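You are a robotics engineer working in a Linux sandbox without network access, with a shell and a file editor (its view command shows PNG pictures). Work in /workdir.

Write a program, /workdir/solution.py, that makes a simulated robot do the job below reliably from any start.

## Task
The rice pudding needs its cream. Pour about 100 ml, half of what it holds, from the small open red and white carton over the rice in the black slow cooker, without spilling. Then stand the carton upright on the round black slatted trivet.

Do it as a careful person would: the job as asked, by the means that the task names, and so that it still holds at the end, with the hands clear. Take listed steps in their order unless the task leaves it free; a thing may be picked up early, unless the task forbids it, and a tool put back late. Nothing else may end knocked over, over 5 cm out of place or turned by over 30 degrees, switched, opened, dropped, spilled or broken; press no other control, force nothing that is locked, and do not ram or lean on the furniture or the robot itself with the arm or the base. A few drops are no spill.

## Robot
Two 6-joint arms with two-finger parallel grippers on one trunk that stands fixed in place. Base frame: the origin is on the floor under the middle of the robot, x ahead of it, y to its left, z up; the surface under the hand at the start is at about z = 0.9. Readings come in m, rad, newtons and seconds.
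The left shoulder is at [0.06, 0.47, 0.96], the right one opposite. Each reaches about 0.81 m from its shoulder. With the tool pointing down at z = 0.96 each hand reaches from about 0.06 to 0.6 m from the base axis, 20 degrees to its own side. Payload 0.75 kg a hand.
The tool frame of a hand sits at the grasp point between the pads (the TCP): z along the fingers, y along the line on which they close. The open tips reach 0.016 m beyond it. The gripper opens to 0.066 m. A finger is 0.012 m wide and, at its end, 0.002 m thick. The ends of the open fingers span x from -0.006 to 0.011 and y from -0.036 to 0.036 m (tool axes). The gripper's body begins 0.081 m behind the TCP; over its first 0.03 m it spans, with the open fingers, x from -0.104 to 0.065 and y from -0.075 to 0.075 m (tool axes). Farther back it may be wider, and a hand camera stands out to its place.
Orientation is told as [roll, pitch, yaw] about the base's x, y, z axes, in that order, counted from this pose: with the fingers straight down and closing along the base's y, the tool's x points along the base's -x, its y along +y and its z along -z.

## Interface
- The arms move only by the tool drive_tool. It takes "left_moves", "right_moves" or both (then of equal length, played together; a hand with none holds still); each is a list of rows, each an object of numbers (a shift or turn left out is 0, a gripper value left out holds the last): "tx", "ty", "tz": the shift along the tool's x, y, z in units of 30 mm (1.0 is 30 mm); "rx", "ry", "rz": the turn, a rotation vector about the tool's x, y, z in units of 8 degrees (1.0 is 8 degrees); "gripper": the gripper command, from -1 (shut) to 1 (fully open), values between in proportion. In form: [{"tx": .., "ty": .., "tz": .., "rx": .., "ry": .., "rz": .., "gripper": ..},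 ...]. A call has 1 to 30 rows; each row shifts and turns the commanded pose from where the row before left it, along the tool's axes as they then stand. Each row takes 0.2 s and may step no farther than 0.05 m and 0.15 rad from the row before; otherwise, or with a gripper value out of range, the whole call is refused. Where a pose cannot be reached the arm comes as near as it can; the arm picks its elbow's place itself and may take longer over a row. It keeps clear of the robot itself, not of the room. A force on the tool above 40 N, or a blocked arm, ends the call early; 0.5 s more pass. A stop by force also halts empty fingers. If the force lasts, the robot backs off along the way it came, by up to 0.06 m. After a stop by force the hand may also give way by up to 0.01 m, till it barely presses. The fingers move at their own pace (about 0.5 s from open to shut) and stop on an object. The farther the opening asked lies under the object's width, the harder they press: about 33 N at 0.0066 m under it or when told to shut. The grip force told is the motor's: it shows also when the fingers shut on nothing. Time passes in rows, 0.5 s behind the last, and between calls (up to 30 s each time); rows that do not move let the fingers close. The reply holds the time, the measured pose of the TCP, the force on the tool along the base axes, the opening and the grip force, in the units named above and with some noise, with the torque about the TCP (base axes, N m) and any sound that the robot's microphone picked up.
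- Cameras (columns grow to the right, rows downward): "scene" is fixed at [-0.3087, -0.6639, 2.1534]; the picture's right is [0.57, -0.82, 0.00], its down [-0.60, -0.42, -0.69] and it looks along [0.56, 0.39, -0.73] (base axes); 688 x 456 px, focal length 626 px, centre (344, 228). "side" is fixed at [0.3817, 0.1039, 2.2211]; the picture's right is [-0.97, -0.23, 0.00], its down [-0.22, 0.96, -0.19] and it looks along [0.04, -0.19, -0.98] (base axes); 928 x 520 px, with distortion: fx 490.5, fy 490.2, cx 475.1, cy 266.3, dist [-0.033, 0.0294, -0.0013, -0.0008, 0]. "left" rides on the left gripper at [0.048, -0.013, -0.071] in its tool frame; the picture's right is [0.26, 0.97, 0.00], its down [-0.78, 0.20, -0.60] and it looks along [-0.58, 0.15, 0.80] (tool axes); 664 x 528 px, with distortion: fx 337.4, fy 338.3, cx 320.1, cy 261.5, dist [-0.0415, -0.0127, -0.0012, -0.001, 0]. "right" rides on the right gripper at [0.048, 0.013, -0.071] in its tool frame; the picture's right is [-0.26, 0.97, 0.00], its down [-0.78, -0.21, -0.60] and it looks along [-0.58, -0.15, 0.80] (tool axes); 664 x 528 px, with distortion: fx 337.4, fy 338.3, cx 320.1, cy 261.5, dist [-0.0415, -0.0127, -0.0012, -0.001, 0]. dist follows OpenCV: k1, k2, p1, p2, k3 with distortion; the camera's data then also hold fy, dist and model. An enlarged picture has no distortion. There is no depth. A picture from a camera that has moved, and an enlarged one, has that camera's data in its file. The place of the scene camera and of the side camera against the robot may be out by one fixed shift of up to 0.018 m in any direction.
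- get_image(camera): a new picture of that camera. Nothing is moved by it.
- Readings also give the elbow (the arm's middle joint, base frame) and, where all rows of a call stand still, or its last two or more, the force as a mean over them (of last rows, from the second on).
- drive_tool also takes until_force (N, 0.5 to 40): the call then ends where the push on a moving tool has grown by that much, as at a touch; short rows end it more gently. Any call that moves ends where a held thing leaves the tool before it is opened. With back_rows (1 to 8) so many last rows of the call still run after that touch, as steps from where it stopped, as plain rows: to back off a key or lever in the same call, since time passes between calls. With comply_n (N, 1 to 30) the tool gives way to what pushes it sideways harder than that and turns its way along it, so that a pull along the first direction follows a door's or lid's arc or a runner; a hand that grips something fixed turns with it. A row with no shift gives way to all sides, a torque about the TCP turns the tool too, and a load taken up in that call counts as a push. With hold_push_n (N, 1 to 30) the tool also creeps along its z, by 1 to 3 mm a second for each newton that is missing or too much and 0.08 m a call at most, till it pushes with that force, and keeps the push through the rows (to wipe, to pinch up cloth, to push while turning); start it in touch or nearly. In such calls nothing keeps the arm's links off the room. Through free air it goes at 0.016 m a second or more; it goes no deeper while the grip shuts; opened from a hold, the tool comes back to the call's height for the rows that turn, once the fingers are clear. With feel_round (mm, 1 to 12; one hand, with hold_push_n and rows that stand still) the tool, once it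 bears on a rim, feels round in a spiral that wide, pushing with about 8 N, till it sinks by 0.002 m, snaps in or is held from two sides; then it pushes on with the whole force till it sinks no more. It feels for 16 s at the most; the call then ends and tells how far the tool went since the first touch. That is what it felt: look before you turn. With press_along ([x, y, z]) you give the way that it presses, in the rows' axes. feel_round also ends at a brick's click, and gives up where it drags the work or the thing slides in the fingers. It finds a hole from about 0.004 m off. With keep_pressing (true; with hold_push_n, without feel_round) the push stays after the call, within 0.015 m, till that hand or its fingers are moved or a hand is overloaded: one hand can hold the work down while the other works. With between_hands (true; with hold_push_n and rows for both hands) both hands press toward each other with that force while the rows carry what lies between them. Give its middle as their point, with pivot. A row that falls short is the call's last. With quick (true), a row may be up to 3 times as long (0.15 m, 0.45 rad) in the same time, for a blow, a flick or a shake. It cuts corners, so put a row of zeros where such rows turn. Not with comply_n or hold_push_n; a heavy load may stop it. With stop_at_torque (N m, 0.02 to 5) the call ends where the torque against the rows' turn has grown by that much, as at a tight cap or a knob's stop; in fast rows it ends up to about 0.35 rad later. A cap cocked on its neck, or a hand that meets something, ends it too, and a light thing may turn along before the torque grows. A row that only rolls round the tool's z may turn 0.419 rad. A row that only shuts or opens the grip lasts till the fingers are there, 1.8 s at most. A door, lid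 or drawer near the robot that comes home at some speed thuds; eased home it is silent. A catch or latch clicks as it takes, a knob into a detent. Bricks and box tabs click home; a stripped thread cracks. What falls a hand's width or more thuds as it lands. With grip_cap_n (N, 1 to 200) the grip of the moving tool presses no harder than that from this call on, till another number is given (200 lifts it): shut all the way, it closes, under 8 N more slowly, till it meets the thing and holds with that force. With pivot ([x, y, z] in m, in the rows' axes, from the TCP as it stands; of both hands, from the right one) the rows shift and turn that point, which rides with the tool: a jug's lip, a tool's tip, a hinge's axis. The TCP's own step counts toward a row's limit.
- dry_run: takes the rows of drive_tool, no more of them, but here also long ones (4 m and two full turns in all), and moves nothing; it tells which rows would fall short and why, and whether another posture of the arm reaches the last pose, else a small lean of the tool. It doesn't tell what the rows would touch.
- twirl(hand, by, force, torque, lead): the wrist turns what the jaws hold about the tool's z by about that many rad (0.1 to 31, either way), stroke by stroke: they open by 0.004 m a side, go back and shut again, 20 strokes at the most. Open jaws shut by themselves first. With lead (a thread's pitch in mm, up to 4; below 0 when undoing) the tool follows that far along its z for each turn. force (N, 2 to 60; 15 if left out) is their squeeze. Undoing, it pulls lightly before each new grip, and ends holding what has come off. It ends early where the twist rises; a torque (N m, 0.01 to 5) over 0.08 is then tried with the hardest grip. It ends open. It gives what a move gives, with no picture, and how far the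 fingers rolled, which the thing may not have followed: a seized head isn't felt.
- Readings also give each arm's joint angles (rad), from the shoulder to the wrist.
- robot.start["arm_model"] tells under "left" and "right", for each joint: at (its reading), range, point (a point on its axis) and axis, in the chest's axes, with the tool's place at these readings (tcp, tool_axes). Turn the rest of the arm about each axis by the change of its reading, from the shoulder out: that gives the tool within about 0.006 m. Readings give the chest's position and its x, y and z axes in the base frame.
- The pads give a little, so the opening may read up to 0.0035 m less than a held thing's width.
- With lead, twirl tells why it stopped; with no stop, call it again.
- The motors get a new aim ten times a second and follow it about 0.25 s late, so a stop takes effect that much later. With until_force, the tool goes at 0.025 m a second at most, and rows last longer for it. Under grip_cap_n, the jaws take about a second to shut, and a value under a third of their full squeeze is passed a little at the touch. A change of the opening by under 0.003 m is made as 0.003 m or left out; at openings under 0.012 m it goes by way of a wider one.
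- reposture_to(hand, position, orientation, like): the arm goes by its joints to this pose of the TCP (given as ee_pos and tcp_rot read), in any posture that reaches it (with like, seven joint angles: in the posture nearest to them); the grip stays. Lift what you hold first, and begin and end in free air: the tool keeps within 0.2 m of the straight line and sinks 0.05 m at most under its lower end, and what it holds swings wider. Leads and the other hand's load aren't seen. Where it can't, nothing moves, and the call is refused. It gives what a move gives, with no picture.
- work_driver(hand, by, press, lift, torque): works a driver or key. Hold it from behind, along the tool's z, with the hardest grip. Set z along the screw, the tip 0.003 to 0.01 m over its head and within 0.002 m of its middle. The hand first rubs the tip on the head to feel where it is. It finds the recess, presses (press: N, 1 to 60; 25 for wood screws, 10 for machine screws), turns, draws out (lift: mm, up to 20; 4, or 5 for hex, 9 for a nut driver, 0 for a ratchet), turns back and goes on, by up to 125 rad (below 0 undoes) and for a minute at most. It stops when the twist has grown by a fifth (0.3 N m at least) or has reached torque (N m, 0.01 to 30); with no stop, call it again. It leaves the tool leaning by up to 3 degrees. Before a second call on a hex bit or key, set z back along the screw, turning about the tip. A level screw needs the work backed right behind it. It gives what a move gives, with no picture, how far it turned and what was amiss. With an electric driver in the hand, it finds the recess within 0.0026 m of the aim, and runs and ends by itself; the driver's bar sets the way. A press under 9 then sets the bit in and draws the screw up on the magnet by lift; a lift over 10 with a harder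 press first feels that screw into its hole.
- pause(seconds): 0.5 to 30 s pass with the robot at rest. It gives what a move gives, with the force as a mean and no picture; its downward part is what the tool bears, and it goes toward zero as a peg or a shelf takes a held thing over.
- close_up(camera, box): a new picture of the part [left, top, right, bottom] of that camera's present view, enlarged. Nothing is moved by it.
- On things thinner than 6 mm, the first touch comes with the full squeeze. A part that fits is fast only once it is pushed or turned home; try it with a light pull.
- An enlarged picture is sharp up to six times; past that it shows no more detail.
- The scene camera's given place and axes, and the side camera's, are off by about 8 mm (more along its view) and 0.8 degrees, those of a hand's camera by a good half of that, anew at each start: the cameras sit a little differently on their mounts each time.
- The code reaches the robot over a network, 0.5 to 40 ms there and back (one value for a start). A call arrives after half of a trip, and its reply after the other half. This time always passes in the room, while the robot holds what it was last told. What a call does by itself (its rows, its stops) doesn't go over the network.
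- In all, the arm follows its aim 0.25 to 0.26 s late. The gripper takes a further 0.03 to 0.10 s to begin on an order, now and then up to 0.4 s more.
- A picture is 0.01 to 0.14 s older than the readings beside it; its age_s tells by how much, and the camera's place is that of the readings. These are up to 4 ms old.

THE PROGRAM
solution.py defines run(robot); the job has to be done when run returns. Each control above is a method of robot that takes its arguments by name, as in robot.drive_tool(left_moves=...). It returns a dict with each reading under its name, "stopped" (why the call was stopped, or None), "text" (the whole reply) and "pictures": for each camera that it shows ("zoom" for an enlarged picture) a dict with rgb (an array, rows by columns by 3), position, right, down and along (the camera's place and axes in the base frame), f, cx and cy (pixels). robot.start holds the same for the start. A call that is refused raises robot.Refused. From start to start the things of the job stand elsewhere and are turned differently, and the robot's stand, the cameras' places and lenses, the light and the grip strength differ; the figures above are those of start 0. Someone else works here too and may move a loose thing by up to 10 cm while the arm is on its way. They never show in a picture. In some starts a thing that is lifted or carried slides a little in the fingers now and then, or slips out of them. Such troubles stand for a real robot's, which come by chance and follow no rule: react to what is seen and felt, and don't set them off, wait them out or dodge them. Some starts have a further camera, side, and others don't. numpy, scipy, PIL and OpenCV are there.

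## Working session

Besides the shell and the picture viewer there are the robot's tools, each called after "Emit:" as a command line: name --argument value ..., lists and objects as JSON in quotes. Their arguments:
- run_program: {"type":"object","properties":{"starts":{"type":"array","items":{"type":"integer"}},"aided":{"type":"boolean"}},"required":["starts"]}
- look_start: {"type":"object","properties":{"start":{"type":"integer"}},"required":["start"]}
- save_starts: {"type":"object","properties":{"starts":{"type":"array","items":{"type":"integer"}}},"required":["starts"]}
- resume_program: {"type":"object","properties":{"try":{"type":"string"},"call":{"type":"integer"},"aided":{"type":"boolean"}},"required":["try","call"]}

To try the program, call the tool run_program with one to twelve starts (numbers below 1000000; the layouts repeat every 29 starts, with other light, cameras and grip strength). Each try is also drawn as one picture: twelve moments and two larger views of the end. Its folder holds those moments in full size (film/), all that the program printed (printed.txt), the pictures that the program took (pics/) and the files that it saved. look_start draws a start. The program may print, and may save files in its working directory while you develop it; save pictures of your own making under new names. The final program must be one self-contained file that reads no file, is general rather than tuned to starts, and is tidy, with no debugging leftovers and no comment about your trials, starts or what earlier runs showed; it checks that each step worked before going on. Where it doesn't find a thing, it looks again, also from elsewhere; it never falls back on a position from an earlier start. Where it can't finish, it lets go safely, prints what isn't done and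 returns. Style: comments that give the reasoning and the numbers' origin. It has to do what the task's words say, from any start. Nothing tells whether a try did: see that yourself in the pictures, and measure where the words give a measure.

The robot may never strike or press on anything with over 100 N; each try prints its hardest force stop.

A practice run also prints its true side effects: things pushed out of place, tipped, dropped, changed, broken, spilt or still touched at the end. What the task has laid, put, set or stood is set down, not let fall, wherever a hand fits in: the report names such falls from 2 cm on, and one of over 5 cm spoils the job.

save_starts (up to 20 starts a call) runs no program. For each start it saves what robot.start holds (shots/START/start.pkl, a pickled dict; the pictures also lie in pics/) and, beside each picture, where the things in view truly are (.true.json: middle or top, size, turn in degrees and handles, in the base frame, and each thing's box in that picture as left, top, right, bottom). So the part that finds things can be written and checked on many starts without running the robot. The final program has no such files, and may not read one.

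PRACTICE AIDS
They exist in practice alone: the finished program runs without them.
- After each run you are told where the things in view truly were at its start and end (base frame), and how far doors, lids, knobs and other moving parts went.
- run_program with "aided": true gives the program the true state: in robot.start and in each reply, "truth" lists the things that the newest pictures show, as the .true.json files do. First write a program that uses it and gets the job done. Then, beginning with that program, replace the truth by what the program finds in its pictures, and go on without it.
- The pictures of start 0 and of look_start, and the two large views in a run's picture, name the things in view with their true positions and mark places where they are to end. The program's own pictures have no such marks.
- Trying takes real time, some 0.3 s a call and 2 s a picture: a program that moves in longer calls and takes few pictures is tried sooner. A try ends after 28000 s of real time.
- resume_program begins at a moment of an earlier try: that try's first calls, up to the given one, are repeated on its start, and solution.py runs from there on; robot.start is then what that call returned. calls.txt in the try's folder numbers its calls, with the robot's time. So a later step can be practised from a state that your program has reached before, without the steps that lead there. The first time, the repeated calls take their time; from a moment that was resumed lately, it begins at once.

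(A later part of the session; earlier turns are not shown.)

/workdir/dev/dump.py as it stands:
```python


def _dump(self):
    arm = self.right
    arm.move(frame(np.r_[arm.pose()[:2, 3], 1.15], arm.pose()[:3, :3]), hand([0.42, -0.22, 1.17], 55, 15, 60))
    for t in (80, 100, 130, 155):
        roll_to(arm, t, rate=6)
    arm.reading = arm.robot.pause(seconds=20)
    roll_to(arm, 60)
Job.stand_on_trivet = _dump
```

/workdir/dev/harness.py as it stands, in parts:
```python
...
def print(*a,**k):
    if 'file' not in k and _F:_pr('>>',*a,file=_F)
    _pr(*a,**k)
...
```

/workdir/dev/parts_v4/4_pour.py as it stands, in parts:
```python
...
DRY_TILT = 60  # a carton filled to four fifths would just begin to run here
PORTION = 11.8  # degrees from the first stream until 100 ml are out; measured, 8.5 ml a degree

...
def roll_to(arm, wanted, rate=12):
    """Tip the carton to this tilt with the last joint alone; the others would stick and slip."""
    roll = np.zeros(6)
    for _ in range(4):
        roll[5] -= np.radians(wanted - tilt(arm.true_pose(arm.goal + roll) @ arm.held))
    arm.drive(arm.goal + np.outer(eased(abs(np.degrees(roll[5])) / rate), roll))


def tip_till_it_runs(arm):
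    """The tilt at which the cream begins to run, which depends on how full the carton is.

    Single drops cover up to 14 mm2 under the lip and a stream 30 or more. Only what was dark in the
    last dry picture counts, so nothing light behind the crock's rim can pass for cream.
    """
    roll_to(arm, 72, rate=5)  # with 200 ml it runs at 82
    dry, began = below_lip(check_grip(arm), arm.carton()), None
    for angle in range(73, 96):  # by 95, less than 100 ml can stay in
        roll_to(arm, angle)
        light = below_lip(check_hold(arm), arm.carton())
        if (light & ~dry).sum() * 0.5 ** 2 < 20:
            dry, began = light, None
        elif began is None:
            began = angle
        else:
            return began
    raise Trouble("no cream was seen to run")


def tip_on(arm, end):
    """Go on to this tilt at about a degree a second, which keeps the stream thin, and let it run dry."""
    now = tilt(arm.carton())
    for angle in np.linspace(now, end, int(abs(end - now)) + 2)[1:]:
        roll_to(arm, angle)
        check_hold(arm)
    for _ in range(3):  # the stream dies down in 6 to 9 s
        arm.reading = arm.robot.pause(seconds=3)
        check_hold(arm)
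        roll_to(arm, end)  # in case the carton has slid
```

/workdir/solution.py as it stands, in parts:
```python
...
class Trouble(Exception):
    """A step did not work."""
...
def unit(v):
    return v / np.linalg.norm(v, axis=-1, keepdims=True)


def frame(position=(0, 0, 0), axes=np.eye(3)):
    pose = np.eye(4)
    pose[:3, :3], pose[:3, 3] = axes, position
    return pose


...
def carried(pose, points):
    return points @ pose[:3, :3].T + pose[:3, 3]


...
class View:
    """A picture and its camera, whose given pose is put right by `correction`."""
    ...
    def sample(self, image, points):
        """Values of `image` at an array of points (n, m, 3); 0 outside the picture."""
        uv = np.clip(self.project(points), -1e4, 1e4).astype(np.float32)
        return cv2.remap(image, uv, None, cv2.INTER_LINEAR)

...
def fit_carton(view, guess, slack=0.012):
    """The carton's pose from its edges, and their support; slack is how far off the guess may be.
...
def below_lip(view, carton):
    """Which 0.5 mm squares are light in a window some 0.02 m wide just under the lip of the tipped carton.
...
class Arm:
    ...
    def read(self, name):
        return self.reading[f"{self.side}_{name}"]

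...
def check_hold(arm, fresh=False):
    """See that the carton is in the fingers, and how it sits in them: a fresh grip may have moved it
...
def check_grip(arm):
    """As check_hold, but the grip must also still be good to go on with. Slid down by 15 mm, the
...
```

```bash
cd /workdir/dev; cat ../runs/037_start2018/pics/056_right.json | tr -d ' \n'; echo; nproc; cat > ons.py <<'EOF'
"""Cut rectified under-lip patches from the saved pour pictures of every try."""
import sys, glob, json, pickle, numpy as np, cv2
from multiprocessing import Pool
sys.path.insert(0, '/workdir/dev')
import final_v4 as S
from PIL import Image
cv2.setNumThreads(1)
OUT, DROP = np.arange(-0.03, 0.02, 0.0005), np.arange(0.0, 0.06, 0.0005)
def load(f):
    j = json.load(open(f[:-3] + 'json')); j['rgb'] = np.array(Image.open(f).convert('RGB')); return S.View(j)
def one(d):
    calls = [l.split() for l in open(d + '/calls.txt') if l[0].isdigit()]
    kinds = [c[3] for c in calls]
    if 'pause' not in kinds: return None
    p = kinds.index('pause'); i = p - 1
    while kinds[i] == 'get_image' and kinds[i - 1] == 'drive_tool' and float(calls[i][1]) - float(calls[i - 2][1]) < 2.6: i -= 2
    steps = (p - 1 - i) // 2
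    pics = sorted(f for f in glob.glob(d + '/pics/*.png') if not f.split('/')[-1].startswith('000'))
    n72 = sum(k == 'get_image' for k in kinds[:i + 1]) - 1
    cam_in_tool = S.frame([0.048, 0.013, -0.071], np.linalg.qr(np.eye(3))[0] @ np.array([[-0.26, 0.97, 0], [-0.78, -0.21, -0.60], [-0.58, -0.15, 0.80]]).T)
    u, _, vt = np.linalg.svd(cam_in_tool[:3, :3]); cam_in_tool[:3, :3] = u @ vt
    v = load(pics[n72]); cam = S.frame(v.eye, v.axes); tool = cam @ np.linalg.inv(cam_in_tool)
    guesses = [tool @ S.frame([dx, dy, 0]) @ np.linalg.inv(S.GRIP) for dx in (0.005, -0.005, -0.015) for dy in (-0.004, 0.004)]
    carton, q = max((S.fit_carton(v, g, 0.008) for g in guesses), key=lambda f: f[1])
    rel = np.linalg.inv(cam) @ carton
    patches = []
    for k in range(0, 16):
        v = load(pics[n72 + k]); c = S.frame(v.eye, v.axes) @ rel
        axis = c[:3, 2]; down = S.unit(axis * axis[2] - S.UP)
        lip = S.carried(c, S.UP * S.SPOUT_TOP) + S.SPOUT_RADIUS * down
        out, drop = np.meshgrid(OUT, DROP)
        patches.append(v.sample(v.rgb, lip + out[..., None] * axis + drop[..., None] * down).astype(np.uint8))
    return d.split('/')[-1], steps, q, np.array(patches)
if __name__ == '__main__':
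    dirs = sorted(sum((glob.glob(f'/workdir/runs/{r}_start*') for r in sys.argv[2:]), []))
    with Pool(3) as pool: res = [r for r in pool.map(one, dirs) if r]
    pickle.dump(res, open(sys.argv[1], 'wb'))
    print(' '.join(f'{n[-4:]}:{s}/{q:.2f}' for n, s, q, _ in res))
EOF
time python3 ons.py ons.pkl 022 037 014 017 020 015
```

```text
2
1001:22/0.52 1002:22/0.54 1003:23/0.54 1004:22/0.52 1005:24/0.53 1006:22/0.53 1007:22/0.50 1008:22/0.50 1009:22/0.53 1010:20/0.55 1011:21/0.51 1012:22/0.52 1001:22/0.54 1005:23/0.54 1007:21/0.50 1008:22/0.50 1010:19/0.52 1011:21/0.53 1013:21/0.54 1014:22/0.55 1015:23/0.51 1016:21/0.53 1017:22/0.53 1018:21/0.53 1019:24/0.53 1020:22/0.54 1021:22/0.55 1022:22/0.54 1023:22/0.54 1024:22/0.54 1025:21/0.54 1026:20/0.55 1027:20/0.52 1028:22/0.52 1029:23/0.52 1030:21/0.49 1031:23/0.54 1032:22/0.57 1033:22/0.55 1034:22/0.51 1035:22/0.53 1036:22/0.51 2001:22/0.49 2002:23/0.57 2003:21/0.53 2004:22/0.52 2005:21/0.51 2006:22/0.49 2007:22/0.51 2008:21/0.52 2009:23/0.57 2010:23/0.54 2011:22/0.50 2012:21/0.54 2013:22/0.53 2014:22/0.52 2015:21/0.52 2016:23/0.52 2017:21/0.52 2018:24/0.52 2019:22/0.55 2020:21/0.53 2021:22/0.53 2022:21/0.54 2023:24/0.52 2024:23/0.52cat: ../runs/037_start2018/pics/056_right.json: No such file or directory

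real	0m58.624s
user	1m46.823s
sys	0m2.806s
```

```bash
cd /workdir/dev && cat > ons2.py <<'EOF'
import pickle, numpy as np, cv2, sys
res = pickle.load(open('ons.pkl', 'rb'))
REST = {'022_start2001':93,'022_start2002':91,'022_start2003':98,'022_start2004':97,'022_start2005':96,'022_start2006':97,'022_start2007':94,'022_start2008':96,'022_start2009':87,'022_start2010':83,'022_start2011':95,'022_start2012':100,'037_start2018':79,'037_start2023':87,
 '015_start1005':91,'015_start1010':98,'015_start1001':95,'015_start1008':92,'015_start1007':100,'015_start1011':92}
if __name__ == '__main__':
    rows = []
    for n, steps, q, P in res:
        if n not in REST: continue
        ims = [np.ascontiguousarray(P[k][..., ::-1]) for k in range(6, 14)]
        for im in ims: cv2.rectangle(im, (34, 14), (78, 54), (0, 160, 0), 1)
        row = np.hstack(ims); cv2.putText(row, f'{n[-4:]} began {60 + steps} rest {REST[n]}', (2, 115), 0, .4, (0, 255, 255), 1)
        rows.append(row)
    cv2.imwrite('m_patches.png', np.hstack([np.vstack(rows[:10]), np.vstack(rows[10:])]))
EOF
python3 ons2.py
```

```text
(no output)
```

View /workdir/dev/m_patches.png

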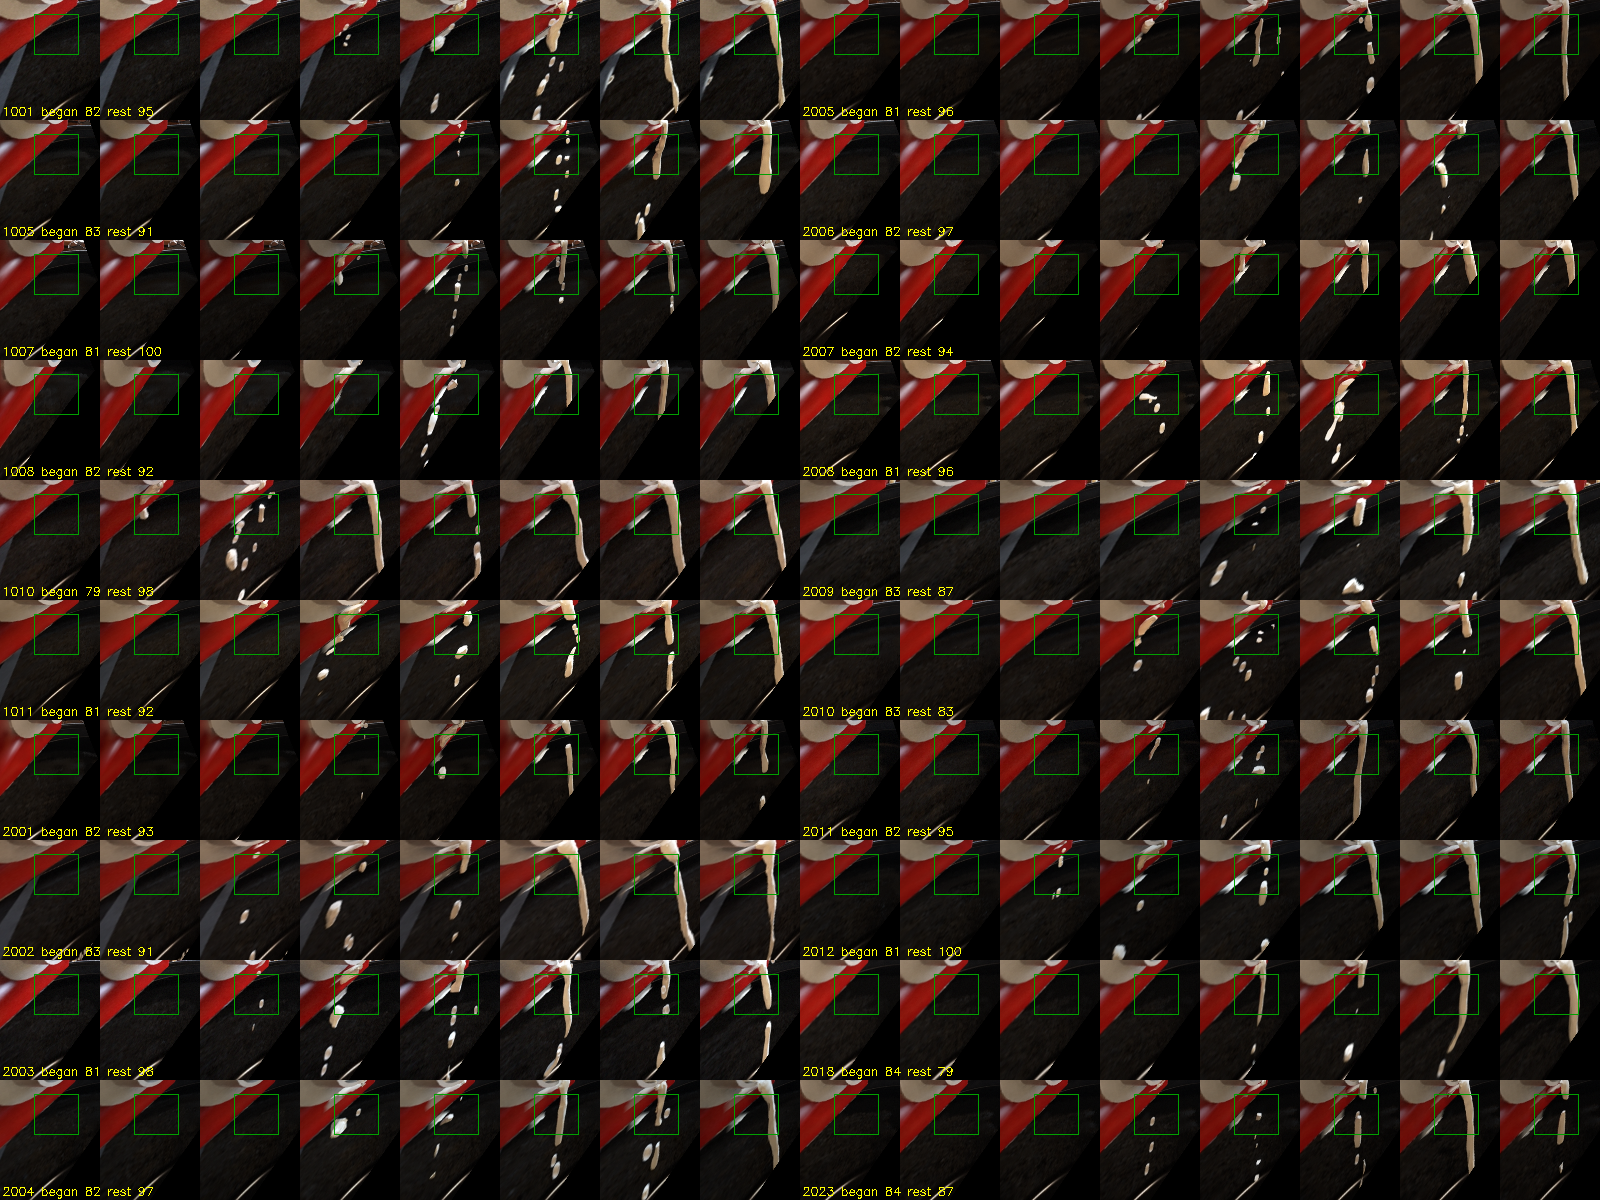

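```bash
cd /workdir/dev && cat > ons3.py <<'EOF'
import pickle, numpy as np, cv2
from ons2 import REST, res
from ons import OUT, DROP
def light(P, o0, o1, d0, d1, thr=90, opening=3):
    m = []
    for p in P:
        l = (p[np.ix_((DROP >= d0 - 1e-9) & (DROP < d1 - 1e-9), (OUT >= o0 - 1e-9) & (OUT < o1 - 1e-9))][..., 1] > thr).astype(np.uint8)
        m.append(cv2.morphologyEx(l, cv2.MORPH_OPEN, np.ones((opening, opening))) > 0)
    return m
def areas(m, floor):
    dry, a = m[0], [0]
    for l in m[1:]:
        x = (l & ~dry).sum() * .25
        if x < floor: dry, x = l, 0
        a.append(x)
    return np.array(a)
def cross(a, A):
    c = np.cumsum(a); k = np.argmax(c >= A)
    return 72 + k - 1 + (A - c[k - 1]) / (c[k] - c[k - 1])
meas = [r for r in res if r[0] in REST]
ideal = np.array([60 + s + 11.8 - (96 - REST[n]) / 8 for n, s, _, _ in meas])
def report(name, est):
    e = (np.array(est) - ideal) * 8
    print(f'{name:44s} sd {e.std():.1f} ml  range {e.min() - e.mean():+.0f}..{e.max() - e.mean():+.0f}  portion {-e.mean() / 8:.2f}')
if __name__ == '__main__':
    report('present', [60 + r[1] for r in meas]); report('fixed tilt', [82 for r in meas])
    for win in ((-.013, .009, .007, .027), (-.013, .012, .007, .035), (-.016, .012, .007, .04)):
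        M = [light(r[3], *win) for r in meas]
        A = [areas(m, 1) for m in M]
        report(f'{win} first drop', [72 + np.argmax(a > 0) for a in A])
        for thr in (10, 20, 40, 60, 80, 120, 160):
            report(f'{win} cumulative {thr}', [cross(a, thr) for a in A])
    print('areas before the first drops, all tries:')
    for win in ((-.013, .009, .007, .027), (-.013, .012, .007, .035)):
        pre = []
        for r in res:
            a = areas(light(r[3], *win), 1e-9); k = np.argmax(np.cumsum(a) >= 40)
            pre.append(a[:max(k - 2, 0)].sum())
        print(win, np.sort(pre)[-8:])
EOF
python3 ons3.py
```

```text
present                                      sd 5.4 ml  range -7..+14  portion 11.43
fixed tilt                                   sd 6.0 ml  range -10..+19  portion 11.38
(-0.013, 0.009, 0.007, 0.027) first drop     sd 24.7 ml  range -46..+25  portion 14.48
(-0.013, 0.009, 0.007, 0.027) cumulative 10  sd 4.1 ml  range -8..+9  portion 12.83
(-0.013, 0.009, 0.007, 0.027) cumulative 20  sd 3.8 ml  range -9..+7  portion 12.52
(-0.013, 0.009, 0.007, 0.027) cumulative 40  sd 3.7 ml  range -10..+5  portion 12.08
(-0.013, 0.009, 0.007, 0.027) cumulative 60  sd 4.0 ml  range -11..+9  portion 11.69
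(-0.013, 0.009, 0.007, 0.027) cumulative 80  sd 3.7 ml  range -10..+8  portion 11.37
(-0.013, 0.009, 0.007, 0.027) cumulative 120 sd 3.4 ml  range -9..+7  portion 10.77
(-0.013, 0.009, 0.007, 0.027) cumulative 160 sd 3.8 ml  range -10..+7  portion 10.22
(-0.013, 0.012, 0.007, 0.035) first drop     sd 24.7 ml  range -46..+25  portion 14.48
(-0.013, 0.012, 0.007, 0.035) cumulative 10  sd 4.5 ml  range -9..+9  portion 12.88
(-0.013, 0.012, 0.007, 0.035) cumulative 20  sd 4.2 ml  range -8..+8  portion 12.59
(-0.013, 0.012, 0.007, 0.035) cumulative 40  sd 4.1 ml  range -9..+6  portion 12.18
(-0.013, 0.012, 0.007, 0.035) cumulative 60  sd 4.4 ml  range -10..+8  portion 11.83
(-0.013, 0.012, 0.007, 0.035) cumulative 80  sd 4.3 ml  range -9..+8  portion 11.55
(-0.013, 0.012, 0.007, 0.035) cumulative 120 sd 3.9 ml  range -7..+7  portion 11.03
(-0.013, 0.012, 0.007, 0.035) cumulative 160 sd 4.1 ml  range -8..+7  portion 10.58
(-0.016, 0.012, 0.007, 0.04) first drop      sd 19.2 ml  range -57..+15  portion 13.18
(-0.016, 0.012, 0.007, 0.04) cumulative 10   sd 5.4 ml  range -14..+7  portion 12.88
(-0.016, 0.012, 0.007, 0.04) cumulative 20   sd 4.9 ml  range -12..+8  portion 12.63
(-0.016, 0.012, 0.007, 0.04) cumulative 40   sd 5.0 ml  range -12..+6  portion 12.25
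(-0.016, 0.012, 0.007, 0.04) cumulative 60   sd 5.3 ml  range -12..+9  portion 11.95
(-0.016, 0.012, 0.007, 0.04) cumulative 80   sd 5.3 ml  range -11..+10  portion 11.71
(-0.016, 0.012, 0.007, 0.04) cumulative 120  sd 4.9 ml  range -10..+9  portion 11.24
(-0.016, 0.012, 0.007, 0.04) cumulative 160  sd 4.7 ml  range -9..+8  portion 10.81
areas before the first drops, all tries:
(-0.013, 0.009, 0.007, 0.027) [6.   6.   6.   6.   7.   7.   7.   8.25]
(-0.013, 0.012, 0.007, 0.035) [5.   6.   6.   6.   7.   7.   7.   8.25]
```

```bash
cd /workdir/dev && cat > ons4.py <<'EOF'
from ons3 import *
win = (-.013, .009, .007, .027)
M = {r[0]: light(r[3], *win) for r in res}
for floor in (5, 10, 15):
    for cap in (50, 60, 1000):
        for thr in (80, 100, 120):
            report(f'floor {floor} cap {cap} total {thr}', [cross(np.minimum(areas(M[r[0]], floor), cap), thr) for r in meas])
print()
for r in res[::3]:
    print(r[0], 60 + r[1], areas(M[r[0]], 1e-9).round().astype(int)[1:15], areas(M[r[0]], 10).round().astype(int)[6:15])
e = np.array([cross(np.minimum(areas(M[r[0]], 10), 60), 100) - (60 + r[1]) for r in res]); print(np.sort(e).round(1))
EOF
python3 ons4.py
```

```text
floor 5 cap 50 total 80                      sd 3.9 ml  range -10..+7  portion 11.08
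floor 5 cap 50 total 100                     sd 3.9 ml  range -10..+7  portion 10.68
floor 5 cap 50 total 120                     sd 3.9 ml  range -10..+7  portion 10.27
floor 5 cap 60 total 80                      sd 3.9 ml  range -10..+7  portion 11.21
floor 5 cap 60 total 100                     sd 3.8 ml  range -10..+7  portion 10.86
floor 5 cap 60 total 120                     sd 3.7 ml  range -10..+7  portion 10.51
floor 5 cap 1000 total 80                    sd 3.8 ml  range -11..+7  portion 11.31
floor 5 cap 1000 total 100                   sd 3.6 ml  range -10..+7  portion 11.01
floor 5 cap 1000 total 120                   sd 3.6 ml  range -9..+7  portion 10.72
floor 10 cap 50 total 80                     sd 3.8 ml  range -10..+7  portion 11.05
floor 10 cap 50 total 100                    sd 3.8 ml  range -10..+7  portion 10.65
floor 10 cap 50 total 120                    sd 3.8 ml  range -10..+7  portion 10.24
floor 10 cap 60 total 80                     sd 3.8 ml  range -10..+7  portion 11.19
floor 10 cap 60 total 100                    sd 3.7 ml  range -10..+7  portion 10.84
floor 10 cap 60 total 120                    sd 3.6 ml  range -10..+7  portion 10.49
floor 10 cap 1000 total 80                   sd 3.7 ml  range -11..+7  portion 11.29
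floor 10 cap 1000 total 100                  sd 3.5 ml  range -10..+7  portion 10.99
floor 10 cap 1000 total 120                  sd 3.5 ml  range -9..+7  portion 10.70
floor 15 cap 50 total 80                     sd 3.9 ml  range -10..+7  portion 11.01
floor 15 cap 50 total 100                    sd 3.9 ml  range -10..+7  portion 10.61
floor 15 cap 50 total 120                    sd 3.8 ml  range -10..+7  portion 10.20
floor 15 cap 60 total 80                     sd 3.9 ml  range -11..+7  portion 11.15
floor 15 cap 60 total 100                    sd 3.8 ml  range -10..+7  portion 10.80
floor 15 cap 60 total 120                    sd 3.7 ml  range -10..+7  portion 10.45
floor 15 cap 1000 total 80                   sd 3.8 ml  range -11..+7  portion 11.26
floor 15 cap 1000 total 100                  sd 3.6 ml  range -10..+7  portion 10.95
floor 15 cap 1000 total 120                  sd 3.6 ml  range -9..+6  portion 10.67

014_start1001 82 [ 0  0  0  0  0  0  1  0 19 41 42 72 80 78] [ 0  0  0 19 41 42 72 80 78]
014_start1004 82 [ 0  0  0  0  0  0  0  0 19 84 42 81 94 86] [ 0  0  0 19 84 42 81 94 86]
014_start1007 82 [ 0  0  0  0  0  0  0  0  2 50 44 42 46 63] [ 0  0  0  0 50 44 42 46 63]
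014_start1010 80 [  0   0   0   0   0   0   0  17 128 100 104 110 132  86] [  0   0  17 128 100 104 110 132  86]
015_start1001 82 [  0   0   0   0   0   0   0   0  10  51 126 101  88  37] [  0   0   0  10  51 126 101  88  37]
015_start1008 82 [ 0  0  0  0  0  0  0  0 26 56 68 84 81 80] [ 0  0  0 26 56 68 84 81 80]
017_start1013 81 [  0   0   0   0   0   0   0   0  39  78  97 127 117  72] [  0   0   0  39  78  97 127 117  72]
017_start1016 81 [ 0  0  0  0  0  0  0  0 33 34 59 92 77 95] [ 0  0  0 33 34 59 92 77 95]
017_start1019 84 [  1   1   1   1   1   1   1   1  12  86  33  86  87 104] [  0   0   0  11  85  32  86  86 103]
017_start1022 82 [  0   0   0   0   0   0   0  25  44  38  87  64 100 101] [  0   0  25  44  38  87  64 100 101]
020_start1025 81 [ 0  0  0  0  0  0  0  0 29 68 90 94 72 82] [ 0  0  0 28 67 90 93 72 81]
020_start1028 82 [ 0  0  0  0  0  0  0  0 20 38 76 86 63 92] [ 0  0  0 20 38 76 86 63 92]
020_start1031 83 [  0   0   0   0   0   0   1   0   1   1  58 100 138 122] [  0   0   0   0   0  58 100 136 120]
020_start1034 82 [  0   0   0   0   0   0   0   0   6  94  49  94 100  86] [ 0  0  0  0 94 48 93 99 86]
022_start2001 82 [ 0  1  1  1  1  1  1  1  1 41 60 76 59 78] [ 0  0  0  0 40 59 76 58 77]
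022_start2004 82 [ 0  0  0  0  0  0  0  0 66 47 91 73 90 94] [ 0  0  0 66 47 91 73 90 94]
022_start2007 82 [ 0  0  0  0  0  0  0  0  0 38 74 85 74 61] [ 0  0  0  0 38 74 85 74 61]
022_start2010 83 [ 0  0  1  1  1  1  1  1 56 28 62 66 77 90] [ 0  0  0 56 27 61 65 76 89]
037_start2013 82 [  0   0   0   0   0   0   0   0  18  31  96 112  98  99] [  0   0   0  18  31  96 112  98  99]
037_start2016 83 [ 0  0  0  0  0  0  0  0 19  0 80 97 78 68] [ 0  0  0 19  0 80 97 78 68]
037_start2019 82 [ 0  0  0  0  0  0  0  0  0 46 60 98 80 84] [ 0  0  0  0 46 60 98 80 84]
037_start2022 81 [  0   0   0   0   0   1   1   1  59  57  79 103  56  74] [  0   0   0  58  56  78 102  55  74]
[-1.1 -0.7 -0.3 -0.3 -0.3 -0.3 -0.2 -0.2 -0.1 -0.   0.1  0.2  0.2  0.3
  0.3  0.3  0.4  0.4  0.5  0.5  0.5  0.7  0.7  0.7  0.7  0.7  0.7  0.7
  0.7  0.7  0.7  0.7  0.8  0.8  0.8  0.9  0.9  0.9  0.9  0.9  0.9  0.9
  0.9  0.9  0.9  1.   1.   1.   1.   1.   1.1  1.1  1.1  1.1  1.1  1.1
  1.2  1.2  1.3  1.3  1.3  1.4  1.4  1.6  1.7  1.8]
```

```bash
cd /workdir/dev && python3 - <<'EOF'
p = 'parts/4_pour.py'
s = open(p).read()
a = s.index('def tip_till_it_runs(arm):'); b = s.index('def tip_on(arm, end):')
new = '''def tip_till_it_runs(arm):
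    """The tilt at which the cream runs, which depends on how full the carton is.

    It begins in fits and starts, so what shows under the lip is summed from degree to degree. A glint
    covers under 10 mm2 and a stream about 80, so a sum of 120 takes more than a few drops. Only what
    was dark in the last dry picture counts, so nothing light behind the crock's rim can pass for cream.
    """
    roll_to(arm, 72, rate=5)  # with 200 ml it runs at 83
    dry, missing = below_lip(check_grip(arm), arm.carton()), 120
    for angle in range(73, 96):  # by 95, less than 100 ml can stay in
        roll_to(arm, angle)
        light = below_lip(check_hold(arm), arm.carton())
        area = (light & ~dry).sum() * 0.5 ** 2
        if area < 10:
            dry = light
        elif area < missing:
            missing -= area
        else:
            return angle - 1 + missing / area
    raise Trouble("no cream was seen to run")


'''
s = s[:a] + new + s[b:]
old = 'PORTION = 11.8  # degrees from the first stream until 100 ml are out; measured, 8.5 ml a degree'
assert old in s
s = s.replace(old, 'PORTION = 10.7  # degrees from where the cream runs until 100 ml are out; measured, 8 ml a degree')
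open(p, 'w').write(s)
EOF
cp -r parts parts_v5
sh mk2.sh final; diff final_v4.py ../solution.py; awk 'length>120' ../solution.py | wc -l; sh mk2.sh dump.py; python3 -m py_compile ../solution.py && echo built
```

```text
803c803
< PORTION = 11.8  # degrees from the first stream until 100 ml are out; measured, 8.5 ml a degree
---
> PORTION = 10.7  # degrees from where the cream runs until 100 ml are out; measured, 8 ml a degree
835c835
<     """The tilt at which the cream begins to run, which depends on how full the carton is.
---
>     """The tilt at which the cream runs, which depends on how full the carton is.
837,838c837,839
<     Single drops cover up to 14 mm2 under the lip and a stream 30 or more. Only what was dark in the
<     last dry picture counts, so nothing light behind the crock's rim can pass for cream.
---
>     It begins in fits and starts, so what shows under the lip is summed from degree to degree. A glint
>     covers under 10 mm2 and a stream about 80, so a sum of 120 takes more than a few drops. Only what
>     was dark in the last dry picture counts, so nothing light behind the crock's rim can pass for cream.
840,841c841,842
<     roll_to(arm, 72, rate=5)  # with 200 ml it runs at 82
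<     dry, began = below_lip(check_grip(arm), arm.carton()), None
---
>     roll_to(arm, 72, rate=5)  # with 200 ml it runs at 83
>     dry, missing = below_lip(check_grip(arm), arm.carton()), 120
845,848c846,850
<         if (light & ~dry).sum() * 0.5 ** 2 < 20:
<             dry, began = light, None
<         elif began is None:
<             began = angle
---
>         area = (light & ~dry).sum() * 0.5 ** 2
>         if area < 10:
>             dry = light
>         elif area < missing:
>             missing -= area
850c852
<             return began
---
>             return angle - 1 + missing / area
0
built
```

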